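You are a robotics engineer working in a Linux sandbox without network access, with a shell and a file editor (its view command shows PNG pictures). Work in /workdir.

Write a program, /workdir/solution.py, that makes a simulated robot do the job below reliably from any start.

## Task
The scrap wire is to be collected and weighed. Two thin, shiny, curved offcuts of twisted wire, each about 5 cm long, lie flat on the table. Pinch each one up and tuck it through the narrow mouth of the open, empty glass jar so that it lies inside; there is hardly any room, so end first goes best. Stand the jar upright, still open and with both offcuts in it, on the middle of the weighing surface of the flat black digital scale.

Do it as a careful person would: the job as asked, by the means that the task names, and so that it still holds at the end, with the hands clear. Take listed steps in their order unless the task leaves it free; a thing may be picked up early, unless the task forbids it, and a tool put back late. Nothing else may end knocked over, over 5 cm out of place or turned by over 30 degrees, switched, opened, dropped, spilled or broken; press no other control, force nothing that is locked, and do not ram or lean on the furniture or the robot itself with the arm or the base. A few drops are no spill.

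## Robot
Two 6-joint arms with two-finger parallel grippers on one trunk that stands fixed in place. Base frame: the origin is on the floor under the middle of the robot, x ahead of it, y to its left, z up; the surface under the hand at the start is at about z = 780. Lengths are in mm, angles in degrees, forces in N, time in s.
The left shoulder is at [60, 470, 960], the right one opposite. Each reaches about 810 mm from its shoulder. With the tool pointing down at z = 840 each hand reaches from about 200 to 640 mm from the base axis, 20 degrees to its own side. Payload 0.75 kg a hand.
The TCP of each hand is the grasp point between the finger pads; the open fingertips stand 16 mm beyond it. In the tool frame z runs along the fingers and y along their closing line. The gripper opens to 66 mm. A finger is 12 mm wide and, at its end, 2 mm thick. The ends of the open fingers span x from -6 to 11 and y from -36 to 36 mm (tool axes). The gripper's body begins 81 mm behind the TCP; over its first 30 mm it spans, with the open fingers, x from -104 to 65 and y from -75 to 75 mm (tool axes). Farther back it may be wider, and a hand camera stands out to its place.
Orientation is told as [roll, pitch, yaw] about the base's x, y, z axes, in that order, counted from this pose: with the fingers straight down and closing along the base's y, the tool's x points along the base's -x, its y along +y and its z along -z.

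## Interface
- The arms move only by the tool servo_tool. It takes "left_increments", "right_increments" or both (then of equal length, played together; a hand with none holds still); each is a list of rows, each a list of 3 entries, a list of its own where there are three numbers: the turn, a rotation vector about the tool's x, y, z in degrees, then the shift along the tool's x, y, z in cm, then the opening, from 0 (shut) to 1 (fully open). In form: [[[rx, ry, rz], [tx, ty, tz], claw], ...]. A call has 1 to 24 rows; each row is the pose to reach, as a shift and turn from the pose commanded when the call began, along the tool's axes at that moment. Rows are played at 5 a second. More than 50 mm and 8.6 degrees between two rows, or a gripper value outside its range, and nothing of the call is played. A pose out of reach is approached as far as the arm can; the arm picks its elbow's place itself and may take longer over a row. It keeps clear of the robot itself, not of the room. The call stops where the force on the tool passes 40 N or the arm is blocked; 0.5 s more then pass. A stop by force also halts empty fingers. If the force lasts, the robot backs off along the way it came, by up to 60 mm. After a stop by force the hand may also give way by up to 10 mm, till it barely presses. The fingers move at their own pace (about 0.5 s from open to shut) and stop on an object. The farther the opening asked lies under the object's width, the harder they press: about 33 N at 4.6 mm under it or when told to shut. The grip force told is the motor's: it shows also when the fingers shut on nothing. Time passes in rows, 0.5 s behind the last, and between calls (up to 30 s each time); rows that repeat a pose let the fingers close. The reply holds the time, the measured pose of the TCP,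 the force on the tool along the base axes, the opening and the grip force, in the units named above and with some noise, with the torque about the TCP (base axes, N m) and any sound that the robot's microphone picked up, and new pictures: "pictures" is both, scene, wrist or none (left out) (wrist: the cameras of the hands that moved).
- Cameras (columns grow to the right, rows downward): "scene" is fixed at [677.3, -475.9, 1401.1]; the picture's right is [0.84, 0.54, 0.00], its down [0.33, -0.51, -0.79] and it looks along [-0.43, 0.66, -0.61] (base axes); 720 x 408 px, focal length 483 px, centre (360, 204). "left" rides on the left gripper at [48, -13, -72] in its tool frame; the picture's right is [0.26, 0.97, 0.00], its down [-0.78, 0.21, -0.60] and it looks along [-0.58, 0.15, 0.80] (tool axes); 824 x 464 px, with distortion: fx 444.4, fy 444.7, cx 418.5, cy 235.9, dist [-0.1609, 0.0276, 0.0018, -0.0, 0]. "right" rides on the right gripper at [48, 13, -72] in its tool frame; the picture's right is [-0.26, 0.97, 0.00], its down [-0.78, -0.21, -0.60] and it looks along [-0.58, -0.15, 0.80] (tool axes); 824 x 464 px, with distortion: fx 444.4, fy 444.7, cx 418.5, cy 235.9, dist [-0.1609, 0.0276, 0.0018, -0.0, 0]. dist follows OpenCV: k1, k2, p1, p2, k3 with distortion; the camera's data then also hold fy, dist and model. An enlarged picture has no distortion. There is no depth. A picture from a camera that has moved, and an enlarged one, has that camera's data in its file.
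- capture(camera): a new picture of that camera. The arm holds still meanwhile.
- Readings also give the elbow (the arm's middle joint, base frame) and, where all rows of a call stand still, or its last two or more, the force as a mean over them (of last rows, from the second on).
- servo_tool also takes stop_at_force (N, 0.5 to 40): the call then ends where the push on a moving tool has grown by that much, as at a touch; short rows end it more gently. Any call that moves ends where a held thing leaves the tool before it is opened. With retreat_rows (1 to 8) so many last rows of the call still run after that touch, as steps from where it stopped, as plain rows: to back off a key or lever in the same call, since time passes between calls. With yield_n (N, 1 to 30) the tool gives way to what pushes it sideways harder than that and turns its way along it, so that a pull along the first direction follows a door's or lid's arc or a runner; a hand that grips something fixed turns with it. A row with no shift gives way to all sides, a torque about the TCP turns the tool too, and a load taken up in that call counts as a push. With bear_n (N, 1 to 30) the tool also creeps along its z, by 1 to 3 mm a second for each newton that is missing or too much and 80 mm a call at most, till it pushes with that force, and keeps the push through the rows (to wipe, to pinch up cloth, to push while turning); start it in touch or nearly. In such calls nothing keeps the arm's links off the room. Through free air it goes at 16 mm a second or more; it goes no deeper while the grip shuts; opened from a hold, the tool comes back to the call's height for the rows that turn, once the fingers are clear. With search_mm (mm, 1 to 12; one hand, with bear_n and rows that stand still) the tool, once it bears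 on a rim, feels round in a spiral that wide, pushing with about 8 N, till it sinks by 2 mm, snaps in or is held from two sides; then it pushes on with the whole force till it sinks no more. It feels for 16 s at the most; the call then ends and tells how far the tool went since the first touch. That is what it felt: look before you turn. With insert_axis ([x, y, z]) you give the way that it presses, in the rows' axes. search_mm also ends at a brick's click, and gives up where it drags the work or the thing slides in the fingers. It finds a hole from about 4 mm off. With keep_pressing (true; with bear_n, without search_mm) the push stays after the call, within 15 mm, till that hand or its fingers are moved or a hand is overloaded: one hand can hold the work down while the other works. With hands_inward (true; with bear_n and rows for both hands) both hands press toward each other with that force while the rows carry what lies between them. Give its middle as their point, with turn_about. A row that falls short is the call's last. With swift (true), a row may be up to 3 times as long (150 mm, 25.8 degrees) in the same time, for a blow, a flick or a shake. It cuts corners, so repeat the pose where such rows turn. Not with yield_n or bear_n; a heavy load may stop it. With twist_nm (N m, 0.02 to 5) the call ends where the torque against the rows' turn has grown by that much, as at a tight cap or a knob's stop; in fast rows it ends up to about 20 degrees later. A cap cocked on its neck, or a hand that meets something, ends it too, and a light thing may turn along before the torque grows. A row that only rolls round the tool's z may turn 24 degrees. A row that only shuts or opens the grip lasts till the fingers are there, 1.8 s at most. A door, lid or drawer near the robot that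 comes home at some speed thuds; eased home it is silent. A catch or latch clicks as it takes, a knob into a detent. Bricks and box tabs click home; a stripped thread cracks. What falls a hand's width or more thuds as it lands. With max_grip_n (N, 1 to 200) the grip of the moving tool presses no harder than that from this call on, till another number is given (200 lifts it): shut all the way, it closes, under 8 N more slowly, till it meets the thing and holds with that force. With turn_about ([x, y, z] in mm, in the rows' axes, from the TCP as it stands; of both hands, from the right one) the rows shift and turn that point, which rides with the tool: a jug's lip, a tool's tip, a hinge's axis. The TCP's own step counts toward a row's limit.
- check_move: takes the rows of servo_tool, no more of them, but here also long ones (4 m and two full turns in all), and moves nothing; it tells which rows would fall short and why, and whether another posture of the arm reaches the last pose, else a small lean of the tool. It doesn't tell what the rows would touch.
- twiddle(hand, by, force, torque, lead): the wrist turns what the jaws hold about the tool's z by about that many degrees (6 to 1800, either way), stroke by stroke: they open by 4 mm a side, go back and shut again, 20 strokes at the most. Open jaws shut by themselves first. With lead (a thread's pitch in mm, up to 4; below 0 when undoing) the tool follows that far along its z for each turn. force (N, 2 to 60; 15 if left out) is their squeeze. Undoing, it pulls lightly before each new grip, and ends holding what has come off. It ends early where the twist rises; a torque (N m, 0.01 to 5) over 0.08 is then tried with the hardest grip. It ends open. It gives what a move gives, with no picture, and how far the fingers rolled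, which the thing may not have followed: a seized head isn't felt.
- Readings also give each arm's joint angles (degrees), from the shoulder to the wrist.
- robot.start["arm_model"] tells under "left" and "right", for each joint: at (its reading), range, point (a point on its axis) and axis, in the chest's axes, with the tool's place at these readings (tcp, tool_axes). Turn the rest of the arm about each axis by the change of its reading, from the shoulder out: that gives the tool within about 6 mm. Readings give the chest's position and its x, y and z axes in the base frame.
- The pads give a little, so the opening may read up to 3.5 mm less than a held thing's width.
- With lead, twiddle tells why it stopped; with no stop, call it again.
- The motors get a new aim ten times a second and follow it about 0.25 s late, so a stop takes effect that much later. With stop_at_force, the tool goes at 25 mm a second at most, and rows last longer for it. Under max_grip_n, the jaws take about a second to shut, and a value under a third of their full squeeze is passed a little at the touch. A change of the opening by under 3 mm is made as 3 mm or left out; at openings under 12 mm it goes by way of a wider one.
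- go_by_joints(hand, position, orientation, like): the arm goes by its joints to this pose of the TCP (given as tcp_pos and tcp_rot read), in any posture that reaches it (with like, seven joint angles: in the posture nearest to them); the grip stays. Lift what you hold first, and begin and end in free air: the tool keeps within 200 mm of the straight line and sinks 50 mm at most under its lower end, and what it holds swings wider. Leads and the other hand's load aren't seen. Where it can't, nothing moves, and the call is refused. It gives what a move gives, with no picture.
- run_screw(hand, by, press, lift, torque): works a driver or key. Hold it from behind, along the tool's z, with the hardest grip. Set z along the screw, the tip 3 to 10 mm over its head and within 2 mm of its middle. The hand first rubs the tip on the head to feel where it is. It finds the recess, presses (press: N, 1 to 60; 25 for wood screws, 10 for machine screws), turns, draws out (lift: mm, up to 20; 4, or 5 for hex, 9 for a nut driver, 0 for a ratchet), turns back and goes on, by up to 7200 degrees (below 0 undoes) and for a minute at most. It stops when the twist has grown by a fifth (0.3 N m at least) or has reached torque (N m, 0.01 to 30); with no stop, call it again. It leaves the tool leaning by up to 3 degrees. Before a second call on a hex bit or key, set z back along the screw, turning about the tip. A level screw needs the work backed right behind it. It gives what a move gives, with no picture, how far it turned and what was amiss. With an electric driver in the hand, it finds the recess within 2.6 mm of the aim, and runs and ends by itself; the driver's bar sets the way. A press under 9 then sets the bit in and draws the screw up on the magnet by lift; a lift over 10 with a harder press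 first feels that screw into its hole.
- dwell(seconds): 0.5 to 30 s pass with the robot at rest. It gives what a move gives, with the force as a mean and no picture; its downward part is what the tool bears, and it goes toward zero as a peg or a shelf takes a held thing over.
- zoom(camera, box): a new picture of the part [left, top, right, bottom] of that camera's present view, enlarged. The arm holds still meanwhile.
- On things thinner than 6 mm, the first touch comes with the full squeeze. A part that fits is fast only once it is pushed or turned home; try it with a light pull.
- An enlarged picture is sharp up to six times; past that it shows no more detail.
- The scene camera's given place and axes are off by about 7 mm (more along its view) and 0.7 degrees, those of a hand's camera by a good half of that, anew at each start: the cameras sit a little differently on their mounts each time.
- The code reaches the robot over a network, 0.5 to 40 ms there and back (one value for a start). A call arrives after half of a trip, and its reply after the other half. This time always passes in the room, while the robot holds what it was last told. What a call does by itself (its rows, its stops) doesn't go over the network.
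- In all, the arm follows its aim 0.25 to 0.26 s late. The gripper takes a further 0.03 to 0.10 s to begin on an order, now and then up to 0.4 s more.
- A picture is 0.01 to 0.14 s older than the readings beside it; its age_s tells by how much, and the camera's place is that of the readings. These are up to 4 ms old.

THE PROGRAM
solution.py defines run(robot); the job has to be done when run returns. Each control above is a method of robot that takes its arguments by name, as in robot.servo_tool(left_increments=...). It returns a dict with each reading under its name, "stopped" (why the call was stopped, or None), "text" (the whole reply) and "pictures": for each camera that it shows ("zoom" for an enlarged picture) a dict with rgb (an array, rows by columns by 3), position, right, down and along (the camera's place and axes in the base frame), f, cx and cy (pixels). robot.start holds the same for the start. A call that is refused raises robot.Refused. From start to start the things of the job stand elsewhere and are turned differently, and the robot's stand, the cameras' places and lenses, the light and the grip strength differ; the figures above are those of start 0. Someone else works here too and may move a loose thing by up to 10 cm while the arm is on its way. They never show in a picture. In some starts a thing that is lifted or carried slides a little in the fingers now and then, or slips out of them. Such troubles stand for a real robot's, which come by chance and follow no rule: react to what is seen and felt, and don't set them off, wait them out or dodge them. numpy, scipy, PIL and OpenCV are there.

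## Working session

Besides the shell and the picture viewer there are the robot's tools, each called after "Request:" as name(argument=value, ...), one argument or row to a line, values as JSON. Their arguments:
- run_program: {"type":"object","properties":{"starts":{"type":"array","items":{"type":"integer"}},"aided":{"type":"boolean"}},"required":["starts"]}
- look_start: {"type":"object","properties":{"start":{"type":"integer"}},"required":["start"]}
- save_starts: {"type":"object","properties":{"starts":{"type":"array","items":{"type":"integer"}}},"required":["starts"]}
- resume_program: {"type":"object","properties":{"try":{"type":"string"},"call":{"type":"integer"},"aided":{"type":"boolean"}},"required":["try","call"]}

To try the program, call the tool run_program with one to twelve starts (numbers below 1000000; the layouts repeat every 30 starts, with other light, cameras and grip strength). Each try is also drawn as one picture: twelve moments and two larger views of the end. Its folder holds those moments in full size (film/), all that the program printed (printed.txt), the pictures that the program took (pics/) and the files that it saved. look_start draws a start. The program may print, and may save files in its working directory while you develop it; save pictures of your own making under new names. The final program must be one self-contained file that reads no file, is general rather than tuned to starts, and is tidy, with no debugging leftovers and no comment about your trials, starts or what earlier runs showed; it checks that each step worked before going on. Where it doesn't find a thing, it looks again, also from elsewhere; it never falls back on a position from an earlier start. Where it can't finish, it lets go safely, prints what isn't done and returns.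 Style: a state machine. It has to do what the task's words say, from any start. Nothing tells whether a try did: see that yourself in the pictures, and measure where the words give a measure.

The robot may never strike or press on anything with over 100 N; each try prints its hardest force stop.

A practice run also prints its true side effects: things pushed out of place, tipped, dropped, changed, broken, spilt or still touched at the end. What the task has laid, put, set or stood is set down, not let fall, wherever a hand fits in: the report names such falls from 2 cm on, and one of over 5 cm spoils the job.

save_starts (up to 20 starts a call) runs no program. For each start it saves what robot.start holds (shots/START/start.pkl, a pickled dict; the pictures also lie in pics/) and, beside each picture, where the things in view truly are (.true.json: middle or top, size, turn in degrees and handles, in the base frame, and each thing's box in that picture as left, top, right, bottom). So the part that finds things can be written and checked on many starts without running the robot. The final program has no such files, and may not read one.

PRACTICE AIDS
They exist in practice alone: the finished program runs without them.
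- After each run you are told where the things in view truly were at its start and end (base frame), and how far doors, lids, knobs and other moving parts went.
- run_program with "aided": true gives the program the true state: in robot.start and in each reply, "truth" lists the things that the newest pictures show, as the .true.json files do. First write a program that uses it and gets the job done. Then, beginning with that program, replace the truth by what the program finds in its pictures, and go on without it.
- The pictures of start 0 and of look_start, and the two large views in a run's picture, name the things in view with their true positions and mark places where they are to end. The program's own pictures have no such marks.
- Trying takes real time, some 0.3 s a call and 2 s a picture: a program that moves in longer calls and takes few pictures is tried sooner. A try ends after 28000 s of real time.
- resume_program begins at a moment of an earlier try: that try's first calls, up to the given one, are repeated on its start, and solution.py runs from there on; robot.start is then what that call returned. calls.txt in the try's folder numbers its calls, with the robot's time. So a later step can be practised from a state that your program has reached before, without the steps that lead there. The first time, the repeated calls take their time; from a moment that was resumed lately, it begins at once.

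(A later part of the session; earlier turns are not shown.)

```bash
cd /workdir && cat src/d_view.py src/e_find.py
```

```text
# ---------------------------------------------------------------- pictures

class View:
    """A hand camera's picture, with the arm's posture when it was taken."""

    def __init__(self, arm, picture):
        self.arm, self.q, self.gap = arm, arm.q.copy(), arm.gap
        self.picture = picture
        self.rgb = picture["rgb"]
        place, axes = arm.read_pose(self.q)
        told = np.array([picture["right"], picture["down"], picture["along"]]).T
        self.mount_place = axes.T @ (picture["position"] - place)
        self.mount_axes = axes.T @ Rotation.from_matrix(told).as_matrix()

    def foreseen(self, q, gap):
        """The same camera in another posture, to tell what it would have in view."""
        view = copy.copy(self)
        view.q, view.gap = q, gap
        return view

    def camera(self):
        """True place and axes of the camera."""
        place, axes = self.arm.pose(self.q)
        return (place + axes @ (self.mount_place + self.arm.error[6:9]),
                axes @ self.mount_axes @ rotation(self.arm.error[9:12]))

    def _slopes(self, points):
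        """Directions to points, as right and down per unit along the view."""
        place, axes = self.camera()
        local = ((points - place) @ axes).astype(np.float32)
        return np.clip(local[..., :2] / np.maximum(local[..., 2:], 1e-3), -8, 8)

    def pixels(self, points):
        """The pixels of a raster of points, and which of these are in plain view."""
        slopes = self._slopes(points)
        x, y = np.moveaxis(slopes, -1, 0)
        k1, k2, p1, p2, k3 = np.float32(self.picture.get("dist", np.zeros(5)))
        r2 = x * x + y * y
        swell = 1 + r2 * (k1 + r2 * (k2 + r2 * k3))
        f = self.picture["f"]
        u = f * (x * swell + 2 * p1 * x * y + p2 * (r2 + 2 * x * x)) + self.picture["cx"]
        v = (self.picture.get("fy", f) * (y * swell + 2 * p2 * x * y + p1 * (r2 + 2 * y * y))
             + self.picture["cy"])
        height, width = self.rgb.shape[:2]
        inside = (r2 < 2.2) & (u > 1) & (u < width - 2) & (v > 1) & (v < height - 2)
        hidden = cv2.remap(self._fingers(), 300 * slopes + 450, None, cv2.INTER_NEAREST)
        return np.where(inside[..., None], np.dstack([u, v]), -9).astype(np.float32), inside & (hidden == 0)

    def sample(self, points):
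        """The colours at a raster of points, and which of these are in plain view."""
        pixels, seen = self.pixels(points)
        colours = cv2.remap(self.rgb, pixels, None, cv2.INTER_LINEAR)
        return np.minimum(colours * self.arm.colour_gain, 255), seen

    def _fingers(self):
        """Mask of the fingers over the directions of view, with a small margin."""
        place, axes = self.arm.pose(self.q)
        mask = np.zeros((900, 900), np.uint8)
        for sense in (-1, 1):
            corners = (FINGER + [0, self.gap / 2, 0]) * [1, sense, 1]
            outline = np.int32(300 * self._slopes(place + corners @ axes.T) + 450)
            for first in range(0, len(outline) - 4, 4):
                cv2.fillConvexPoly(mask, cv2.convexHull(outline[first:first + 8]), 1)
        return cv2.dilate(mask, np.ones((11, 11), np.uint8))


class Grid:
    """A level raster: rows run along x, columns along y."""

    def __init__(self, low, high, cell):
        self.low, self.cell = np.array(low[:2], float), cell
        self.shape = tuple(np.ceil((np.array(high[:2]) - self.low) / cell).astype(int))

    @classmethod
    def around(cls, point, reach, cell):
        return cls(point[:2] - reach, point[:2] + reach, cell)

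    def place(self, index):
        return self.low + self.cell * np.asarray(index, float)

    def points(self, z):
        flat = self.place(np.moveaxis(np.indices(self.shape), 0, -1))
        return np.dstack([flat, np.full(self.shape, z)])


def blur(image, sigma):
    return cv2.GaussianBlur(np.asarray(image, np.float32), (0, 0), sigma)


def shrink(mask, cells):
    return cv2.erode(mask.astype(np.uint8), np.ones((2 * cells + 1,) * 2, np.uint8)) > 0


def is_wood(image):
    red, green, blue = np.moveaxis(blur(image, 1.2), -1, 0)
    return (red > 1.35 * green) & (red > 1.5 * blue) & (red > 25)


def is_black(image):
    red, green, blue = np.moveaxis(blur(image, 1.2), -1, 0)
    return (red < 1.35 * green) & (red > 0.9 * green) & (green < 1.3 * blue + 5) & (red < 140)


# ------------------------------------------------------------- calibration

def balance(arm, views):
    """Take the colour cast out of an arm's camera, going by the table's colour."""
    points = Grid((280, -200), (560, 200), 4).points(TABLE)
    samples = [view.sample(points) for view in views if view.arm is arm]
    colours = np.vstack([image[seen] for image, seen in samples]) + 1
    arm.colour_gain *= TABLE_HUE / np.median(colours / colours[:, 1:2], axis=0)


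def grain(view):
    """Marks in the table's grain: their rough places, rays and descriptors."""
    grid = Grid((200, -350), (640, 420), 1.0)
    image, seen = view.sample(grid.points(TABLE))
    wood = shrink(is_wood(image) & seen, 2)
    shade = np.log(image.sum(2) + 20)
    detail = (blur(shade, 0.6) - blur(shade * wood, 8) / (blur(wood, 8) + 1e-4)) * wood
    sift = cv2.SIFT_create(1200, contrastThreshold=0.015, edgeThreshold=20)
    marks, codes = sift.detectAndCompute(np.clip(128 + 700 * detail, 0, 255).astype(np.uint8),
                                         shrink(wood, 2).astype(np.uint8))
    if len(marks) < 20:
        return None
    places = grid.place([mark.pt[::-1] for mark in marks]) - 0.25 * grid.cell
    eye, axes = view.camera()
    rays = (np.c_[places, np.full(len(places), TABLE)] - eye) @ axes
    return places.astype(np.float32), rays / rays[:, 2:], codes / length(codes)[:, None]


def shared_rays(one, other):
    """Rays of the marks that two views have in common."""
    likeness = one[2] @ other[2].T
    for axis in (0, 1):
        likeness[np.abs(one[0][:, None, axis] - other[0][None, :, axis]) > 130] = 0
    second, best = np.partition(likeness, -2, axis=1)[:, -2:].T
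    i = np.flatnonzero(1 - best < 0.64 * (1 - second))
    j = likeness.argmax(1)[i]
    if len(i) >= 15:
        fits = cv2.findHomography(one[0][i], other[0][j], cv2.RANSAC, 1.2)[1]
        if fits is not None and fits.sum() >= 15:
            keep = np.flatnonzero(fits)
            keep = keep[::len(keep) // 40 + 1]
            return one[1][i[keep]], other[1][j[keep]]
    return None


def calibrate(arms, views):
    """Fit the arms' errors so that all views agree on the table's grain.

    Returns the remaining disagreement, about in pixels, and the views that took part.
    """
    for arm in arms:
        balance(arm, views)
    marks = [grain(view) for view in views]
    pairs = [(i, j, *rays) for i, j in itertools.combinations(range(len(views)), 2)
             if marks[i] and marks[j] and (rays := shared_rays(marks[i], marks[j]))]
    if not pairs:
        return np.inf, []
    owners = np.concatenate([np.tile([i, j], (len(a), 1)) for i, j, a, _ in pairs]).T
    rays = np.stack([np.vstack([pair[k] for pair in pairs]) for k in (2, 3)])

    def misfit(errors):
        for arm, error in zip(arms, errors.reshape(len(arms), -1)):
            arm.error = error
        eyes, axes = (np.array(part)[owners] for part in zip(*(view.camera() for view in views)))
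        ways = apply(axes, rays)
        depth = (TABLE - eyes[..., 2]) / ways[..., 2]
        hits = eyes[..., :2] + ways[..., :2] * depth[..., None]
        return ((hits[0] - hits[1]) * (600 / depth.sum(0))[:, None]).ravel()

    spread = np.tile(Arm.ERROR_SPREAD, len(arms))
    errors = np.concatenate([arm.error for arm in arms])
    for outlier in (30, 20, 10, 5, 2, 1, 1, 1):
        miss = misfit(errors)
        slope = np.stack([(misfit(errors + nudge) - miss) / 1e-4
                          for nudge in 1e-4 * np.eye(len(errors))], 1)
        doubt = 1 + np.repeat(length(miss.reshape(-1, 2)) / outlier, 2)**2
        weighted = slope.T * (min(4, 6000 / len(miss)) / doubt)
        errors = errors - np.linalg.solve(weighted @ slope + np.diag(spread**-2.0),
                                          weighted @ miss + errors / spread**2)
    return np.median(np.abs(misfit(errors))), [views[i] for i in np.unique(owners)]


# ---------------------------------------------------------- finding things

@dataclass
class Found:
    """A thing's place, which way its own x axis points, and how well it fits."""
    place: np.ndarray
    heading: float
    score: float
    views: tuple = ()       # the pictures that show it best

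    def world(self, local):
        return self.place + np.asarray(local, float) @ turn(2, self.heading).T

    def local(self, points):
        return (points - self.place) @ turn(2, self.heading)


def evidence(views, grid, z, measure):
    """A measure of the pictures at height z, averaged with sharper views counting more."""
    total, weight = np.zeros(grid.shape, np.float32), np.zeros(grid.shape, np.float32)
    points = grid.points(z)
    for view in views:
        image, seen = view.sample(points)
        if seen.any():
            eye = view.camera()[0]
            share = shrink(seen, 2) * (eye[2] - z) / length(points - eye)**3 * 1e5
            image[~seen] = np.median(image[seen], axis=0)
            total += share * measure(image, grid.cell)
            weight += share
    return total / (weight + 0.02)


def search(field, grid, z, pattern, reach, headings, count=1):
    """The best separate places of a pattern in a field."""
    cells = int(reach / grid.cell)
    offsets = Grid(-cells * grid.cell * np.ones(2), (cells + 0.5) * grid.cell * np.ones(2),
                   grid.cell).points(0.0)
    best, which = np.full(grid.shape, -9, np.float32), np.zeros(grid.shape)
    for heading in headings:
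        on, off = (np.float32(part) for part in pattern(offsets @ turn(2, heading)))
        score = cv2.filter2D(field, -1, on / on.sum() - off / off.sum(),
                             borderType=cv2.BORDER_CONSTANT)
        which[score > best] = heading
        best = np.maximum(best, score)
    found = []
    for _ in range(count):
        i, j = np.unravel_index(best.argmax(), best.shape)
        found.append(Found(at_height(grid.place((i, j)), z), which[i, j], float(best[i, j])))
        cv2.circle(best, (int(j), int(i)), int(20 / grid.cell), -9, -1)
    return found


def wire_curve(along):
    """Points of an offcut in its own frame, from one end (-1) to the other (1)."""
    along = np.asarray(along, float)
    return np.stack([WIRE_HALF * along, WIRE_BOW * (0.5 - along**2), 0 * along], -1)


WIRE = wire_curve(np.linspace(-1, 1, 13))


def wire_pattern(local):
    """The wire itself, against its flanks and where its ends would go on."""
    along = local[..., 0] / WIRE_HALF
    aside = (np.abs(local[..., 1] - wire_curve(along)[..., 1])
             / np.hypot(1, 2 * WIRE_BOW * along / WIRE_HALF))
    on = np.clip(1.8 - aside, 0, 1) * (np.abs(along) < 1)
    flanks = (aside > 3.2) & (aside < 6) & (np.abs(along) < 1)
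    beyond = (aside < 2.5) & (np.abs(along) > 1.1) & (np.abs(along) < 1.3)
    return on, flanks + 3.0 * beyond


def sparkle(image, cell):
    """How far each spot stands out from the surface around it, from 0 to 1."""
    ground = cv2.medianBlur(image.astype(np.uint8), int(4.5 / cell) * 2 + 1)
    odd = blur(np.abs(np.log((image + 25) / (ground + 25.0))).mean(2), 0.7 / cell)
    stands_out = odd**2 / (odd**2 + (0.03 + 1.5 * blur(np.minimum(odd, 0.1), 6 / cell))**2)
    crack = blur(image[..., 0], 0.7 / cell) < 0.45 * blur(image[..., 0], 10 / cell)
    return stands_out * shrink(~crack, int(2.5 / cell))


def find_wires(views, grid, count, z=WIRE_Z):
    """The likeliest offcuts that lie flat within a grid, best first."""
    field = evidence(views, grid, z, sparkle)
    wires = []
    for rough in search(field, grid, z, wire_pattern, 36, range(0, 360, 8), count):
        near = Grid.around(rough.place, 42, 0.5)
        field = evidence(views, near, z, sparkle)
        wires += search(field, near, z, wire_pattern, 36, rough.heading + np.arange(-8, 9, 2))
    return sorted(wires, key=lambda wire: -wire.score)


def glitter(image, cell):
    """How strongly each spot's brightness ripples in every direction, from 0 to 1."""
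    shade = blur(np.log(image.mean(2) + 25), 0.25 / cell)
    along_x, along_y = np.gradient(shade, cell)
    xx, yy, xy = (blur(part, 0.9 / cell) for part in (along_x**2, along_y**2, along_x * along_y))
    ripple = (xx + yy) / 2 - np.hypot((xx - yy) / 2, xy)
    return ripple**2 / (ripple**2 + 0.04**4)


def wires_in_jar(views, jar):
    """The two likeliest offcuts on the jar's floor, the second not counting the first's marks."""
    grid = Grid.around(jar.place, 36, 0.4)
    z = jar.place[2] + 6
    points = grid.points(z)
    field = evidence(views, grid, z, glitter) * (length((points - jar.place)[..., :2]) < JAR_RADIUS - 2)
    wires = []
    for _ in range(2):
        wires += search(field, grid, z, wire_pattern, 36, range(0, 360, 4))
        trace = wires[-1].world(wire_curve(np.linspace(-1.05, 1.05, 60)))
        field[length(points[:, :, None] - trace).min(2) < 3] = 0
    return wires


def find_held(view, held):
    """Where a pinched offcut's points lie in the tool frame, given where they are expected."""
    nearest = length(held - TIP).argmin()
    ahead = held[min(nearest + 1, len(held) - 1)] - held[max(nearest - 1, 0)]
    normal = np.cross(held[0] - held[6], held[-1] - held[6])
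    skew, slip, aside = (part[:, None] for part in choices(range(-30, 31, 3), range(-6, 7, 2), (-1.2, 0, 1.2)))
    guesses = placed(held - held[nearest] + (slip * ahead / length(ahead))[:, None],
                     held[nearest] + aside * [0, 1, 0], rotation(skew * normal / length(normal)))
    pixels, seen = view.pixels(placed(guesses, *view.arm.pose(view.q)))
    middles = (pixels[:, 1:] + pixels[:, :-1]) / 2
    field = blur(glitter(view.rgb.astype(np.float32), 0.25), 5)
    shown = length(np.diff(pixels, axis=1)) / 4 * (seen[:, 1:] & seen[:, :-1])
    fit = (shown * (cv2.remap(field, middles, None, cv2.INTER_LINEAR) - 0.45)).sum(1)
    doubt = np.log1p((skew / 15)**2 + (slip / 3)**2)[:, 0]
    return guesses[np.argmax(fit - 1.2 * doubt)]


def gold(image, cell):
    red, green, blue = np.moveaxis(blur(image, 0.4 / cell), -1, 0)
    return np.clip(5 * (green - blue - 0.9 * np.abs(red - green)) / (green + 30), 0, 1)


def thin_gold(image, cell):
    """Gold in narrow bands only, so that the lid doesn't pass for the jar's ring."""
    disc = cv2.getStructuringElement(cv2.MORPH_ELLIPSE, (int(4.5 / cell) * 2 + 1,) * 2)
    return cv2.morphologyEx(gold(image, cell), cv2.MORPH_TOPHAT, disc)


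def ring_pattern(local):
    aside = np.abs(length(local) - RING_RADIUS)
    return np.clip(2.2 - aside, 0, 1), (aside > 4) & (aside < 7)


def lid_pattern(local):
    radius = length(local)
    return radius < LID_RADIUS - 1, (radius > LID_RADIUS + 2) & (radius < LID_RADIUS + 8)


def ring_in_view(views, feet):
    """The share of a jar's ring that the views would show, for each place of its foot."""
    ring = RING_HEIGHT * UP + RING_RADIUS * unit(np.arange(0, 360, 10))
    return np.any([view.pixels(np.reshape(feet, (-1, 1, 3)) + ring)[1] for view in views], 0).mean(1)


def find_jar(views, grid, floor=TABLE):
    """The upright jar, told by its gold ring; its place is the middle of its foot."""
    z = floor + RING_HEIGHT
    jar, = search(evidence(views, grid, z, thin_gold), grid, floor, ring_pattern, 33, [0])
    near = Grid.around(jar.place, 40, 0.4)
    jar, = search(evidence(views, near, z, thin_gold), near, floor, ring_pattern, 33, [0])
    jar.score /= max(ring_in_view(views, jar.place)[0], 0.6)
    return jar


def find_lid(views, grid):
    field = evidence(views, grid, TABLE + LID_HEIGHT, gold)
    return search(field, grid, TABLE, lid_pattern, 36, [0])[0]


def box_distance(local, half, corner=0.0):
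    """Distance outside a rectangle with rounded corners; below zero inside it."""
    over = np.abs(local[..., :2]) - half + corner
    return length(np.maximum(over, 0)) + np.minimum(over.max(-1), 0) - corner


def blackness(image, _):
    """Above zero for black and below for wood, which counts more: a slanted view adds the scale's side."""
    return is_black(image) - 3.0 * is_wood(image)


def scale_pattern(inner, outer):
    def bands(local):
        out = box_distance(local, SCALE_HALF, SCALE_CORNER)
        return (out < 0) & (out > -inner), (out > 0) & (out < outer)
    return bands


def find_scale(views, grid):
    """The scale's top; its x axis points away from the display."""
    z = TABLE + SCALE_HEIGHT
    field = evidence(views, grid, z, blackness).clip(-1, 1) / 2
    scale, = search(field, grid, z, scale_pattern(90, 20), 165, range(0, 180, 4))
    near = Grid.around(scale.place, 160, 1.0)
    field = evidence(views, near, z, blackness).clip(-1, 1) / 2
    scale, = search(field, near, z, scale_pattern(8, 8), 150, scale.heading + np.arange(-4, 4.1, 0.5))
    light = evidence(views, near, z, lambda image, _: image.mean(2))
    local = scale.local(near.points(z))
    ends = [light[box_distance(local - [sense * DISPLAY_AT, 0, 0], DISPLAY_HALF) < 0].mean()
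            for sense in (1, -1)]
    scale.heading = float(wrap(scale.heading + 180 * np.argmax(ends)))
    return scale


def scale_fits(views, scale):
    """Whether no table shows within the outline that the scale is thought to have."""
    grid, z = Grid.around(scale.place, 140, 1.0), scale.place[2]
    out = box_distance(scale.local(grid.points(z)), SCALE_HALF, SCALE_CORNER)
    wood = evidence(views, grid, z, lambda image, _: is_wood(image))
    return wood[(out < -6) & (out > -16)].mean() < 0.05
```

```bash
cd /workdir && cat src/f_plan.py
```

```text
# ---------------------------------------------------------------- planning

def spaced(low, high, pitch):
    return np.linspace(low, high, int(abs(high - low) / pitch) + 2)


def finger_points(gap):
    """Points along the edges of both fingers, tool frame."""
    rings = (FINGER + [0, gap / 2, 0]).reshape(-1, 4, 3)
    one = np.vstack([np.linspace(a, b, count).reshape(-1, 3)
                     for a, b, count in zip(rings, rings[1:], (13, 3, 3))])
    return np.vstack([one, one * [1, -1, 1]])


BODY = np.vstack([np.transpose(choices(spaced(*x, 18), spaced(*y, 18), z)) for x, y, z in BODY_BOXES])
OPEN_RAY = np.array([-0.45, 0.0, 0.89])     # a hand camera's best view between open fingers
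SHUT_RAY = np.array([-0.27, 0.0, 0.96])     # and past shut ones


def column_distance(outside, above):
    """Distance from a thing that stands on the table."""
    return np.hypot(np.maximum(outside, 0), np.maximum(above, 0)) + np.minimum(np.maximum(outside, above), 0)


@dataclass
class Bench:
    """What is known to stand on the table."""
    jar: Found
    lid: Found
    scale: Found
    wires: list

    def distance(self, points, jar=True):
        """How near a set of points comes to the things that stand up from the table.

        The back of the bench, beyond the things of the job, counts as crowded.
        """
        z = points[..., 2] - TABLE
        back = max([self.scale.place[0] + 160] + [thing.place[0] + 70 for thing in [self.jar] + self.wires])
        gaps = [column_distance(box_distance(self.scale.local(points), SCALE_HALF), z - SCALE_HEIGHT),
                column_distance(length((points - self.lid.place)[..., :2]) - LID_RADIUS, z - LID_HEIGHT),
                column_distance(back - points[..., 0], z - 120),
                column_distance(points[..., 0] - STAND_X, points[..., 2] - STAND_Z) - 8]
        if jar:
            gaps.append(column_distance(length((points - self.jar.place)[..., :2]) - JAR_RADIUS,
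                                        points[..., 2] - self.jar.place[2] - JAR_HEIGHT))
        return np.min(gaps, axis=(0, -1))

    def clearance(self, place, axes, gap, jar=True):
        """How near the hand comes to anything, but for the fingers to the table."""
        body = placed(BODY, place, axes)
        return np.minimum.reduce([self.distance(body), body[..., 2].min(-1) - TABLE,
                                  self.distance(placed(finger_points(gap), place, axes), jar)])

    def free_spots(self, start):
        """Places on the open table before the robot, the roomiest and nearest to a start first."""
        x, y = choices(range(300, 481, 20), range(-200, 161, 20))
        spots = np.c_[x, y, np.full(len(x), TABLE)]
        others = [thing for thing in [self.jar] + self.wires if thing is not start]
        apart = np.min([length(spots - thing.place) for thing in others] + [np.full(len(x), 180)], 0)
        free = (self.distance(spots[:, None], False) > JAR_RADIUS + 20) & (apart > 80)
        return spots[free][np.argsort((0.15 * length(spots - start.place) - apart)[free])]


def shortfall(value, wanted):
    return np.maximum(wanted - value, 0) / wanted


@dataclass
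class Pinch:
    """How to take an offcut: where along it, and the tool's axes in the offcut's frame."""
    arm: Arm
    along: float
    axes: np.ndarray
    cost: float = 0.0

    def pose(self, wire):
        """The TCP's pose with the fingertips' lower edge on the table at the offcut."""
        axes = turn(2, wire.heading) @ self.axes
        edges = apply(axes[..., None, :, :], TIP + np.array([[-5.5, 0, 0], [5.5, 0, 0]]))
        low = edges[..., 2].min(-1)
        weight = np.exp((low[..., None] - edges[..., 2]) / 3)[..., None]
        contact = (edges * weight).sum(-2) / weight.sum(-2)
        contact[..., 2] = low + WIRE_Z - TABLE
        return wire.world(wire_curve(self.along)) - contact, axes

    def held(self):
        """The offcut's points in the tool frame, once the pads have lined it up."""
        tangent = bearing(wire_curve(self.along + 0.01) - wire_curve(self.along - 0.01))
        skew = wrap(2 * (bearing(self.axes[:, 1]) - 90 - tangent)) / 2
        spot = wire_curve(self.along)
        place, axes = self.pose(Found(np.zeros(3), 0.0, 1.0))
        return ((WIRE - spot) @ turn(2, skew).T + spot - place) @ axes


@dataclass
class Tuck:
    """How to let an offcut go: the TCP's offset from the jar's foot, and its axes."""
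    offset: np.ndarray
    axes: np.ndarray
    hover: float    # this much higher, the offcut clears the rim
    cost: float


def plan_tuck(arm, held, bench):
    """The best way to hang a held offcut end first into the jar, or None."""
    swing, lean, roll = choices(range(-60, 61, 15), range(20, 66, 5), range(-165, 180, 15))
    axes = tool_axes(arm.heading_to(bench.jar.place) + swing, lean, roll)
    wire = held @ inverse(axes)
    middle = wire[..., :2].mean(1)
    for step in range(2, 30):
        farthest = length(wire[..., :2] - middle[:, None]).argmax(1)
        middle += (wire[np.arange(len(wire)), farthest, :2] - middle) / (step + 1)
    radius = length(wire[..., :2] - middle[:, None]).max(1)
    fingers = finger_points(RELEASE_GAP) @ inverse(axes)
    outside = length(fingers[..., :2] - middle[:, None]) - (MOUTH_RADIUS - RIM_MARGIN)
    height = (np.minimum(8 * outside, RIM_MARGIN) - fingers[..., 2]).max(1)
    offset = np.c_[-middle, JAR_HEIGHT + height]
    depth = -(height + wire[..., 2].mean(1))
    hover = 10 - (height + wire[..., 2].min(1))
    place = bench.jar.place + offset
    room = np.minimum(arm.room_at(place, axes), arm.room_at(place + hover[:, None] * UP, axes))
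    cost = (radius - 8) / 3 - depth / 10 + 3 * shortfall(room, 15)**2 + np.abs(swing) / 90
    cost[(radius > MOUTH_RADIUS - 7) | (room < 0) | (depth < 0)] = np.inf
    for i in np.argsort(cost)[:40]:
        if cost[i] < np.inf and bench.clearance(place[i], axes[i], RELEASE_GAP, False) > 12:
            return Tuck(offset[i], axes[i], hover[i], cost[i])
    return None


def plan_sighting(arm, place, axes, jar):
    """A posture with the same axes, near a place and no lower, that has the jar's ring in view."""
    shifts = np.transpose(choices(range(-120, 121, 15), range(-120, 121, 15), (0, 30, 60)))
    shown = ring_in_view([arm.lens.foreseen(arm.joints(place, axes), arm.gap)], jar.place - shifts)
    q = arm.joints(place + shifts, axes)
    return q[np.argmax(np.where(arm.room(q) > 0, shown - length(shifts) / 300, -9))]


def possible_pinches(arms, wire, bench, misses):
    """Each way to pinch an offcut, with how far behind its middle the fingers take it.

    Ways like those that have missed before cost more.
    """
    behind, sense, skew, lean, roll, tilt = choices((-0.65, -0.45, -0.25, 0, 0.25, 0.45, 0.65), (-1, 1),
                                                    (-15, 0, 15), range(5, 41, 5), (0, 180), (-7, 0, 7))
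    along = -sense * behind
    tangent = bearing(sense[:, None] * (wire_curve(along + 0.01) - wire_curve(along - 0.01)))
    local = turn(2, tangent + skew) @ turn(0, tilt) @ tool_axes(0, lean, roll)
    place, axes = Pinch(None, along, local).pose(wire)
    plain = np.abs(skew) / 20 + np.abs(tilt) / 3 + np.abs(lean - 25) / 25 + (roll == 0)
    plain += sum(length(rotation_vector(miss.T @ axes)) < 18 for miss in misses)
    for arm in arms:
        top = arm.raised(place, axes)
        room = np.minimum(arm.room_at(place, axes), arm.room_at(top, axes) + 5)
        usable = np.flatnonzero(room > 0)
        clear = np.min([bench.clearance(spot[usable], axes[usable], gap) for spot, gap in (
            (place, PINCH_GAP), (place + LOOK_RISE * UP, LOOK_GAP), ((place + top) / 2, LOOK_GAP))], 0)
        cost = plain[usable] + 3 * shortfall(room[usable], 15)**2 + 8 * shortfall(clear, 25)**2
        for i, price in zip(usable[clear > 6], cost[clear > 6]):
            yield Pinch(arm, along[i], local[i], price), behind[i]


def plan_pinch(arms, wire, bench, misses=()):
    """The best way to pinch up an offcut, or None.

    It is one that leads straight on to the jar, unless another is so much easier that
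    it is worth laying the offcut down somewhere better first.
    """
    ways = list(possible_pinches(arms, wire, bench, misses))
    plans = [replace(pinch, cost=pinch.cost + abs(behind) + 3.5) for pinch, behind in ways]
    direct = [replace(pinch, cost=pinch.cost + 2 * abs(behind - 0.45)) for pinch, behind in ways if behind >= 0]
    for pinch in sorted(direct, key=lambda pinch: pinch.cost)[:40]:
        if tuck := plan_tuck(pinch.arm, pinch.held(), bench):
            plans.append(replace(pinch, cost=pinch.cost + tuck.cost))
    return min(plans, key=lambda pinch: pinch.cost, default=None)


def plan_laying(pinch, wire, bench):
    """Where to lay a pinched offcut so that it is easy to take again; else where it was."""
    arm = pinch.arm
    for spot in bench.free_spots(wire)[:60]:
        for swing in (0, 180, 30, 210, -30, 150):
            laid = Found(at_height(spot, WIRE_Z), arm.heading_to(spot) + swing, wire.score)
            place, axes = pinch.pose(laid)
            if arm.room_at(place, axes) > 8 and bench.clearance(place, axes, PINCH_GAP) > 12:
                again = plan_pinch([arm], laid, bench)
                if again and again.cost < 2:
                    return laid
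                break
    return wire


def plan_view(arms, point, distance, bench, side=None):
    """An arm and a posture that look down on a point from a distance, or None.

    The view comes from straight above, or a little from the side of a given heading.
    """
    swing, lean, roll = choices(range(-90, 91, 15), range(10, 51, 5), range(-170, 171, 10))
    ray = -UP if side is None else -turn(2, side) @ turn(1, 25) @ UP
    options = []
    for arm in arms:
        axes = tool_axes(arm.heading_to(point) + swing, lean, roll)
        place = point - distance * ray - axes @ arm.lens.mount_place
        q = arm.joints(place, axes)
        off = length(ray @ axes - OPEN_RAY) if arm.opening else 4 * length(ray @ axes - SHUT_RAY)
        cost = 8 * off + 2 * shortfall(arm.room(q), 15) + np.abs(q - arm.q).max(1) / 150
        cost[~(arm.room(q) > 0) | (off > 0.3)] = np.inf
        options += [(cost[i], arm, q[i]) for i in np.argsort(cost)[:20]
                    if cost[i] < np.inf and bench.clearance(place[i], axes[i], FULL_GAP) > 18]
    return min(options, key=lambda option: option[0])[1:] if options else None


@dataclass
class Carry:
    """How to take the jar by its neck and where to stand it: the tool's axes at both ends."""
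    arm: Arm
    goal: np.ndarray
    first: np.ndarray
    last: np.ndarray
    cost: float = 0.0


def neck_grip(foot, axes):
    """The TCP's place with the fingertips across the jar's neck, just over its ring."""
    dip = 5.5 * np.abs(axes[..., 2:, 0])
    return foot + (RING_HEIGHT + dip) * UP - axes @ (TIP - [0, 0, 5]) * [1, 1, 0] - (axes @ TIP) * UP


def plan_carry(arms, goal, bench):
    """The best way to take the jar to a goal, or None."""
    swing, lean, roll = choices(range(-60, 61, 15), range(10, 51, 5), (-180, 0, 180))
    options = []
    for arm in arms:
        first = tool_axes(arm.heading_to(bench.jar.place) + swing, lean, roll)
        last = tool_axes(arm.heading_to(goal) + swing, lean, roll)
        ends = [(neck_grip(foot, axes), axes) for foot, axes in ((bench.jar.place, first), (goal, last))]
        room = np.min([arm.room_at(place + rise * UP, axes) for place, axes in ends for rise in (0, 45)], 0)
        clear = np.min([bench.clearance(place, axes, FULL_GAP, False) for place, axes in ends], 0)
        cost = np.abs(lean - 20) / 20 + np.abs(swing) / 60 + 4 * shortfall(room, 15)**2 + 0.7 * (roll == 0)
        options += [Carry(arm, goal, first[i], last[i], cost[i])
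                    for i in np.flatnonzero((room > 0) & (clear > 15))]
    return min(options, key=lambda carry: carry.cost, default=None)


def plan_shift(arms, bench):
    """A way to stand the jar elsewhere on the table, out of the offcuts' way, or None."""
    for spot in bench.free_spots(bench.jar):
        if length(spot - bench.jar.place) > 40 and (move := plan_carry(arms, spot, bench)):
            return move
    return None
```

```bash
cd /workdir && cat src/g_job.py; cat dev/logging_.py dev/hook.py dev/off.py dev/t8.py lg.sh /tmp/ed.py
```

```text
# ----------------------------------------------------------------- the job

class State(Enum):
    CALIBRATE = auto()
    SURVEY = auto()
    COUNT = auto()
    CHOOSE = auto()
    APPROACH = auto()
    PINCH = auto()
    AIM = auto()
    TUCK = auto()
    LAY_DOWN = auto()
    CHECK_SCALE = auto()
    GRASP_JAR = auto()
    CARRY = auto()
    INSPECT = auto()
    RECOVER = auto()
    GIVE_UP = auto()
    WITHDRAW = auto()
    END = auto()


# How often a state may come round before the job is given up.
PATIENCE = {state: 24 for state in State} | {State.CALIBRATE: 4, State.SURVEY: 14, State.CHOOSE: 48}

# Left-hand poses that sweep the table: TCP place, swing from the arm's heading, lean, roll.
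SWEEP = [(520, 160, 1020, 0, 20, 160), (460, 280, 980, 0, 15, 90), (320, 220, 1020, 0, 0, 40),
         (280, 100, 1020, 0, 0, -20), (300, 70, 1020, -70, 25, -120), (360, 10, 980, 80, 25, -40),
         (440, 130, 1020, 0, 38, -160)]


class Job:
    """Each state is the method of its name, which returns the next state."""

    def __init__(self, robot):
        self.robot = robot
        self.arms = [Arm(robot, "left"), Arm(robot, "right")]
        self.arm = self.arms[0]                 # the arm at work; the other one is parked
        self.bench = None
        self.views = []                         # a fresh sweep, not yet surveyed
        self.sweeps = self.vain_searches = 0
        self.wire = self.grip = self.held = self.hang = None
        self.misses = []                        # the tool's axes at pinches tried in vain
        self.move = self.foot = None            # the jar's way, and its foot in the tool frame
        self.inside = 0
        self.on_scale = False

    def run(self):
        state, visits = State.CALIBRATE, Counter()
        while state is not State.END:
            visits[state] += 1
            if visits[state] > PATIENCE[state]:
                state = State.GIVE_UP
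            try:
                state = getattr(self, state.name.lower())()
            except (Blocked, self.robot.Refused) as trouble:
                print(f"Trouble in {state.name}: {trouble}")
                state = {State.GIVE_UP: State.WITHDRAW, State.WITHDRAW: State.END}.get(state, State.RECOVER)
        if self.inside < 2:
            print(f"Not done: only {self.inside} of the 2 offcuts were seen in the jar.")
        if not self.on_scale:
            print("Not done: the jar was not seen standing on the middle of the scale.")

    # Moving.

    def travel(self, arm, goal):
        """Take an arm to a posture by way of a safe height, with the other arm out of its way."""
        if arm is not self.arm and np.abs(self.arm.q - Arm.PARK).max() > 5:
            self.park(self.arm)
        self.arm = arm
        ends = []
        for q in (arm.q, goal):
            place, axes = arm.pose(q)
            share = np.linspace(0, 1, 4 if place[2] < TRAVEL_Z - 20 else 1)[:, None]
            ends.append(arm.joints(place + share * (arm.raised(place, axes) - place), axes))
        rise, fall = list(ends[0]), list(ends[1][::-1])
        for lift in (0, 3, 6, 10, 15, 20):
            arch = np.linspace(rise[-1], fall[0], 25)
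            arch[:, 1] -= lift * np.sin(np.linspace(0, np.pi, 25))
            lowest = placed(np.vstack([BODY, finger_points(arm.gap)]), *arm.pose(arch))[..., 2].min(1)
            if lowest.min() > min(TRAVEL_Z - 20, lowest[0], lowest[-1]) - 3:
                break
        path = np.array(rise[1:] + list(arch[4:-1:4]) + fall)
        if not np.isfinite(path).all():
            raise Blocked("out of reach")
        arm.follow(path)

    def park(self, arm):
        self.travel(arm, Arm.PARK)
        arm.sync()

    def lay_wire(self, spot):
        """Lay the held offcut flat on the table."""
        arm = self.arm
        place, axes = self.grip.pose(spot)
        self.travel(arm, arm.joints(place + 22 * UP, axes))
        arm.slide(place - 2 * UP, axes, step=5, learn=False)
        arm.grip(PINCH_GAP)
        arm.slide(place + 22 * UP, axes, learn=False)

    def stand_jar(self, goal, like):
        """Carry the held jar just high enough to clear the scale, and stand it on a goal."""
        arm = self.arm
        place, axes = arm.pose()
        last = turn(2, bearing(like[:, 1]) - bearing(axes[:, 1])) @ axes
        end = goal - last @ self.foot
        height = end[2] - goal[2] + TABLE + SCALE_HEIGHT + 14
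        arm.slide(at_height(place, height), axes, step=8)
        arm.slide(at_height(end, height), last, step=20, within=2)
        arm.slide(end - 4 * UP, last, step=3, learn=False)
        if not self.holds_jar():
            raise Blocked("the jar is no longer held")
        arm.grip(FULL_GAP)
        arm.slide(end + 40 * UP, last, step=8, learn=False)
        self.bench.jar.place = goal

    # Looking and feeling.

    def look_at(self, point, distance, arms=None, side=None):
        """A list with a picture from above a point, or an empty one if no arm gets there."""
        plan = plan_view(arms or self.arms, point, distance, self.bench, side)
        if plan is None:
            return []
        arm, q = plan
        if arm.opening > 0:
            arm.opening = FULL_GAP
        self.travel(arm, q)
        return [arm.look()]

    def sweep(self):
        """Pictures of the whole table from both hands, each time from somewhat different places."""
        shift = min(self.sweeps, 1) * 30 * unit(137.5 * self.sweeps)
        self.sweeps += 1
        views = []
        for arm in self.arms:
            mirror = np.sign(arm.shoulder[1])
            for x, y, z, swing, lean, roll in SWEEP:
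                place = np.array([x, mirror * y, z], float)
                axes = tool_axes(arm.heading_to(place) + mirror * swing, lean, mirror * roll)
                if arm.room_at(place + shift, axes) > 0:
                    place += shift
                arm.opening = FULL_GAP
                self.travel(arm, arm.joints(place, axes))
                views.append(arm.look())
        return views

    def sees_jar(self, views, reach, around=None):
        """Whether the jar shows within reach of a place, its last one unless told; notes where."""
        if not views:
            return False
        place = self.bench.jar.place
        jar = find_jar(views, Grid.around(place if around is None else around, reach + 30, 1.0), place[2])
        sure = jar.score > (JAR_SURE / 2 if length(jar.place - place) < 5 else JAR_SURE)
        if sure:
            self.bench.jar = jar
        return sure

    def sees_scale(self):
        """Whether the scale still stands where it did."""
        scale = self.bench.scale
        views = self.look_at(scale.place, 300)
        return bool(views) and scale_fits(views, scale)

    def offcuts_in_jar(self, expected):
        """How many offcuts show in the jar, from more sides if too few do; None without a jar."""
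        counts = []
        for side in (None, 0, 120, 240):
            views = self.look_at(self.bench.jar.place + JAR_HEIGHT * UP, 135 if side is None else 160, side=side)
            if self.sees_jar(views, 100):
                counts.append(sum(wire.score > INSIDE_SURE for wire in wires_in_jar(views, self.bench.jar)))
                if counts[-1] >= expected:
                    break
        return max(counts, default=None)

    def holds_wire(self):
        return self.arm.opening == 0 and 0.7 < self.arm.gap < 8

    def holds_jar(self):
        return self.arm.opening == 0 and self.arm.gap > 35

    def pan(self):
        return self.bench.scale.world([PAN_AT, 0, 0])

    def easiest_pinch(self, bench):
        plans = [(pinch, wire) for wire in bench.wires
                 if (pinch := plan_pinch(self.arms, wire, bench, self.misses))]
        return min(plans, key=lambda plan: plan[0].cost, default=(None, None))

    # States.

    def calibrate(self):
        for arm in self.arms:
            self.park(arm)
        self.views = self.sweep()
        misfit, used = calibrate(self.arms, self.views)
        return State.SURVEY if misfit < 1 and len(used) >= 8 else State.CALIBRATE

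    def survey(self):
        """Find everything afresh; each likely offcut is made sure of from close by."""
        views, self.views = self.views or self.sweep(), []
        table = Grid((220, -380), (660, 480), 1.5)
        scale = find_scale(views, Grid((200, -200), (680, 560), 3))
        jar = max((find_jar(views, table, floor) for floor in (TABLE, TABLE + SCALE_HEIGHT)),
                  key=lambda found: found.score)
        if jar.score < JAR_SURE or scale.score < SCALE_SURE:
            return State.SURVEY
        self.bench = bench = Bench(jar, find_lid(views, table), scale, [])
        for hint in find_wires(views, Grid((220, -380), (660, 320), 0.8), 6):
            if len(bench.wires) + self.inside < 2 and hint.score > WIRE_MAYBE:
                close = self.look_at(hint.place, 200) or views
                wire, = find_wires(close, Grid.around(hint.place, 45, 0.8), 1)
                new = all(length(wire.place - other.place) > 5 for other in bench.wires)
                if new and wire.score > WIRE_SURE and length(wire.place - jar.place) > JAR_RADIUS:
                    bench.wires.append(replace(wire, views=tuple(close)))
        self.vain_searches = 0 if bench.wires else self.vain_searches + 1
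        return State.COUNT

    def count(self):
        expected = 2 - len(self.bench.wires)
        seen = self.offcuts_in_jar(expected)
        if seen is None:
            return State.SURVEY
        self.inside = min(seen, expected)
        return State.CHOOSE

    def choose(self):
        """Decide what comes next: an offcut while any is left, then the jar."""
        bench = self.bench
        if bench.wires:
            self.grip, self.wire = self.easiest_pinch(bench)
            cost = self.grip.cost if self.grip else np.inf
            if cost > 7 and (move := plan_shift(self.arms, bench)):
                then, _ = self.easiest_pinch(replace(bench, jar=replace(bench.jar, place=move.goal)))
                if then and then.cost + 3 < cost:
                    self.move = move
                    return State.GRASP_JAR
            return State.APPROACH if self.grip else State.GIVE_UP
        if self.inside < 2 and self.vain_searches < 3:
            return State.SURVEY
        if length(bench.jar.place - self.pan()) < 6:
            return State.INSPECT
        self.move = plan_carry(self.arms, self.pan(), bench) or plan_shift(self.arms, bench)
        return State.CHECK_SCALE if self.move else State.GIVE_UP

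    def approach(self):
        """Come down over the offcut, having looked that the jar isn't in the way."""
        arm, wire, before = self.grip.arm, self.wire, self.bench.jar.place
        place, axes = self.grip.pose(wire)
        self.misses.append(axes)
        arm.opening = LOOK_GAP
        self.travel(arm, arm.joints(arm.raised(place, axes), axes))
        high = arm.look()
        if self.sees_jar([high], 150, wire.place) and length(self.bench.jar.place - before) > 10:
            return State.COUNT
        arm.slide(place + LOOK_RISE * UP, axes, step=30)
        seen, = find_wires([*wire.views, high, arm.look()], Grid.around(wire.place, 45, 0.8), 1)
        if seen.score < WIRE_SURE or length(seen.world(WIRE) - wire.world(WIRE)).max() > 6:
            return State.SURVEY
        wire.place, wire.heading = seen.place, seen.heading
        return State.PINCH

    def pinch(self):
        """Close the fingers on the offcut with their tips bearing on the table."""
        arm = self.arm
        place, axes = self.grip.pose(self.wire)
        self.held = self.grip.held()
        arm.opening = PINCH_GAP
        arm.slide(place + 8 * UP, axes, within=2.5)
        arm.slide(place - 6 * UP, axes, step=4, learn=False)
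        arm.grip(0, press=0.8)
        arm.slide(place + 22 * UP, axes, step=8, learn=False)
        if not self.holds_wire():
            return State.RECOVER
        self.misses.clear()
        self.held = find_held(arm.look(), self.held)
        return State.AIM

    def aim(self):
        """Turn the offcut end down near the jar, and look where the jar stands now."""
        arm, bench = self.arm, self.bench
        bench.wires = [wire for wire in bench.wires if wire is not self.wire]
        self.hang = hang = plan_tuck(arm, self.held, bench)
        if hang is None:
            return State.LAY_DOWN
        before = bench.jar.place
        self.travel(arm, plan_sighting(arm, before + hang.offset + hang.hover * UP, hang.axes, bench.jar))
        if not self.holds_wire():
            return State.RECOVER
        if self.sees_jar([arm.look()], 110):
            return State.TUCK if length(bench.jar.place - before) < 8 else State.AIM
        if self.sees_jar(self.look_at(before + RING_HEIGHT * UP, 260, [arm]), 130):
            return State.AIM
        return State.LAY_DOWN

    def tuck(self):
        """Lower the offcut through the mouth, and let go only if the jar is still under it."""
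        arm, bench, hang = self.arm, self.bench, self.hang
        place = bench.jar.place + hang.offset
        arm.slide(place + hang.hover * UP, hang.axes, within=2.5)
        arm.slide(place, hang.axes, step=8)
        views = [arm.look()]
        there = self.sees_jar(views, 20) or ring_in_view(views, bench.jar.place)[0] < 0.35
        centred = length((bench.jar.place + hang.offset - arm.pose()[0])[:2]) < 5
        if there and centred and self.holds_wire():
            arm.grip(RELEASE_GAP)
        arm.slide(place + hang.hover * UP, hang.axes)
        if self.holds_wire():
            return State.AIM
        arm.opening = FULL_GAP
        return State.COUNT

    def lay_down(self):
        self.lay_wire(plan_laying(self.grip, self.wire, self.bench))
        return State.SURVEY

    def check_scale(self):
        return State.GRASP_JAR if self.sees_scale() else State.SURVEY

    def grasp_jar(self):
        arm, bench, axes = self.move.arm, self.bench, self.move.first
        before = bench.jar.place
        arm.opening = FULL_GAP
        self.travel(arm, arm.joints(neck_grip(before, axes) + 40 * UP, axes))
        if not self.sees_jar([arm.look()], 100):
            return State.SURVEY
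        if length(bench.jar.place - before) > 8:
            return State.CHOOSE
        place = neck_grip(bench.jar.place, axes)
        arm.slide(place + 24 * UP, axes, within=1.5)
        arm.slide(place, axes, step=6)
        place, axes = arm.pose()
        self.foot = axes.T @ (bench.jar.place - place)
        self.on_scale = False
        arm.grip(0)
        return State.CARRY if self.holds_jar() else State.RECOVER

    def carry(self):
        self.stand_jar(self.move.goal, self.move.last)
        return State.COUNT

    def inspect(self):
        """The jar has been seen on the pan's place; that holds if the scale hasn't moved."""
        self.on_scale = self.sees_scale()
        return State.WITHDRAW if self.on_scale else State.SURVEY

    def recover(self):
        """Go on with what is still held; else let go, draw back and look again."""
        arm = self.arm
        if self.holds_jar():
            return State.CARRY
        if self.holds_wire():
            return State.AIM
        arm.grip(FULL_GAP if arm.gap > 35 else max(arm.gap, PINCH_GAP))
        self.park(arm)
        return State.SURVEY if self.bench else State.CALIBRATE

    def give_up(self):
        """Put what is still held back where it was taken from."""
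        if self.holds_jar():
            self.stand_jar(self.bench.jar.place, self.move.first)
        elif self.holds_wire():
            self.lay_wire(self.wire)
        return State.WITHDRAW

    def withdraw(self):
        arm = self.arm
        if self.holds_jar():
            place, axes = arm.pose()
            arm.slide(at_height(place, TABLE - (axes @ self.foot)[2]), step=3, learn=False)
            arm.grip(FULL_GAP)
        self.travel(arm, Arm.PARK)
        return State.END


def run(robot):
    Job(robot).run()

import pickle, time
_LOG=[];_OUT=open('log.txt','w')
def dbg(*a):
    print(*[np.round(x,1) if isinstance(x,(np.ndarray,float)) else x for x in a],file=_OUT,flush=True)
np.set_printoptions(suppress=True,linewidth=250)
_look=Arm.look
def _look2(self):
    v=_look(self);_LOG.append(dict(side=self.side,q=v.q,gap=v.gap,picture=v.picture,error=self.error.copy(),tag=_TAG[0]));dbg('  look',len(_LOG)-1,self.side,_TAG[0]);return v
Arm.look=_look2
_TAG=['']
_rd=Arm._read
def _rd2(self,reply):
    _rd(self,reply);self.force=np.array(reply[self.side+'_ft_force']);self.text=reply.get('text','');self.t=reply['time_s']
Arm._read=_rd2
_pl=Arm._play
def _pl2(self,commands,**o):
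    try:_pl(self,commands,**o)
    except Blocked as e:
        dbg('  BLOCKED',e,'|',self.text[:0].replace('\n',' '));raise
    finally:dbg('   ',self.side[0],len(commands),'tcp',self.pose()[0],'q',self.q,'lead',self.command-self.q,'gap',self.gap,'F',self.force.round(),'t',self.t)
Arm._play=_pl2
def dump(robot,**extra):
    st=dict(robot.start)
    pickle.dump(dict(start=st,views=_LOG,**extra),open('log.pkl','wb'))

import builtins
def print(*a,**k):
    if 'file' in k:builtins.print(*a,**k)
    else:builtins.print(' '.join(map(str,a))[:400 if a and str(a[0]).startswith('cali') else 90]);builtins.print(*a,file=_OUT,flush=True)
import traceback
def _zoom(robot,p,name,r=60):
    P=robot.start['pictures']['scene'];d=p-np.array(P['position']);z=d@P['along']
    u=P['cx']+P['f']*(d@P['right'])/z;v=P['cy']+P['f']*(d@P['down'])/z
    u=np.clip(u,r*1.5,719-r*1.5);v=np.clip(v,r,407-r)
    im=robot.zoom(camera='scene',box=[int(u-1.5*r),int(v-r),int(u+1.5*r),int(v+r)])['pictures']['zoom']['rgb']
    cv2.imwrite(f'z_{len(_LOG):03d}_{name}.png',im[:,:,::-1])
_SEQ=[]
def _snap(job):
    b=job.bench
    return None if b is None else {k:[dict(vars(x),views=()) for x in v] if k=='wires' else dict(vars(v)) for k,v in vars(b).items() if k in('jar','lid','scale','wires')}
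_JOB=[]
def _wrap(name):
    f=getattr(Job,name)
    def g(self):
        _TAG[0]=name;_SEQ.append(name);dbg('==',name,'inside',self.inside);n=len(_LOG)
        try:
            r=f(self)
        finally:
            for e in _LOG[n:]:e.setdefault('B',_snap(self));e.setdefault('held',self.held)
        if name=='choose' and r is State.APPROACH:dbg('  pinch',self.grip.arm.side,self.grip.along,self.grip.cost)
        if name=='survey' and self.bench:dbg('  bench',[(x.place,round(x.score,2)) for x in [self.bench.jar,self.bench.lid,self.bench.scale]+self.bench.wires])
        return r
    setattr(Job,name,g)
for _s in State:
    if hasattr(Job,_s.name.lower()):_wrap(_s.name.lower())
def _logged(name):
    f=globals()[name]
    def g(*a,**k):
        r=f(*a,**k);dbg('  ',name,[(x.place.round(1).tolist(),round(float(x.heading)),round(x.score,2)) for x in (r if isinstance(r,list) else [r])] if name!='calibrate' else (round(r[0],2),len(r[1])));return r
    globals()[name]=g
for _n in('find_jar','find_wires','wires_in_jar','find_scale','calibrate'):_logged(_n)
def run(robot):
    job=Job(robot)
    try:job.run()
    except Exception:dbg(traceback.format_exc());raise
    finally:
        print(' '.join(s[:4] for s in _SEQ));dump(robot,errors=[a.error for a in job.arms],B=_snap(job))
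import os,sys,types,pickle,glob
sys.path.insert(0,'/workdir')
from mont import mont
for f in sorted(glob.glob('/workdir/src/*.py')): exec(compile(open(f).read(),f,'exec'))
View.from_above=lambda self,g,z:self.sample(g.points(z))
np.set_printoptions(suppress=True,linewidth=220)
def load(run):
    D=pickle.load(open(run if run[0]=='/' else f'/workdir/runs/{run}/log.pkl','rb'));rb=types.SimpleNamespace(start=D['start'])
    rb.start['pictures']=pickle.load(open('/workdir/shots/0/start.pkl','rb'))['pictures'] if 'pictures' not in rb.start else rb.start['pictures']
    A={s:Arm(rb,s) for s in('left','right')};V=[]
    for e in D['views']:
        a=A[e['side']];a.q=e['q'];a.gap=e['gap'];v=View(a,e['picture']);v.tag=e['tag'];v.e=e;V.append(v)
    for a,er in zip(A.values(),D['errors']):a.error=er
    if len(V)>=14:
        for a in A.values():balance(a,V[:14])
    return A,V,D
def bgr(x): return np.ascontiguousarray(np.clip(x,0,255).astype(np.uint8)[:,:,::-1])
def save(im,n='v.png'): cv2.imwrite('/workdir/'+n,im)
import json,warnings
warnings.simplefilter('ignore')
def truth(s):
    T={}
    for c in ['scene','left','right']:
        for t in json.load(open(f'/workdir/shots/{s%30}/pics/000_{c}.true.json'))['things']:T.setdefault(t['name'],t)
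    return T
def fused(V,g,z):
    S=[v.from_above(g,z) for v in V];a=np.array([np.where(s[...,None],im,np.nan) for im,s in S]);return np.nan_to_num(np.nanmedian(a,0))
S7=[1,2,5,7,9,11,17,28]
def proj(v,P):
    pl,ax=v.camera();p=v.picture;K=np.array([[p['f'],0,p['cx']],[0,p.get('fy',p['f']),p['cy']],[0,0,1.]])
    return cv2.projectPoints(((np.asarray(P,float).reshape(-1,3)-pl)@ax),np.zeros(3),np.zeros(3),K,np.array(p.get('dist',np.zeros(5)),float))[0][:,0]
def dots(im,v,P,c=(0,255,0),r=1):
    for u in proj(v,P):
        if np.abs(u).max()<3000:cv2.circle(im,tuple(int(round(x)) for x in u),r,c,-1)
    return im
def circ(c,r,n=24): return c+r*unit(np.arange(n)*360/n)
# survey quality on all stored sweeps
exec(open('/workdir/dev/off.py').read())
from multiprocessing import Pool
cv2.setNumThreads(1)
def one(f):
    s=int(f.split('_')[1][:-4]);A,V,D=load(f);T=truth(s)
    for a in A.values():a.error=a.error*0
    mis,used=calibrate(list(A.values()),V)
    table=Grid((220,-380),(660,480),1.5);sc=find_scale(V,Grid((200,-200),(680,560),3));jar=find_jar(V,table);j2=find_jar(V,table,798);lid=find_lid(V,table)
    W=find_wires(V,Grid((220,-380),(660,320),0.8),4)
    off=(jar.place-T['empty bead jar']['centre']+lid.place-T['lid of the empty bead jar']['centre'])[:2]/2
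    e=(sc.place-T['bead scale']['centre'])[:2]-off
    return f"{s:3d} cal {mis:.2f} {len(used)} off {off.round()} scale {sc.score:.2f} err {e.round()} h{sc.heading:.0f} jar {jar.score:.2f}/{j2.score:.2f} lid {lid.score:.2f} wires {[round(w.score,2) for w in W]}"
with Pool(4) as p:print('\n'.join(p.map(one,sorted(glob.glob('/tmp/sw_*.pkl')))))
#!/bin/bash
# lg.sh run [full]
f=/workdir/runs/$1/log.txt
if [ -n "$2" ]; then sed -n '/== survey/,$p' $f | cut -c1-200; else sed -n '/== survey/,$p' $f | grep -v '^    [lr] ' | grep -v '  bench' | cut -c1-200; fi
def sub(f,a,b):
    f='/workdir/src/'+f
    t=open(f).read();assert t.count(a)==1,(f,a,t.count(a));open(f,'w').write(t.replace(a,b))
```

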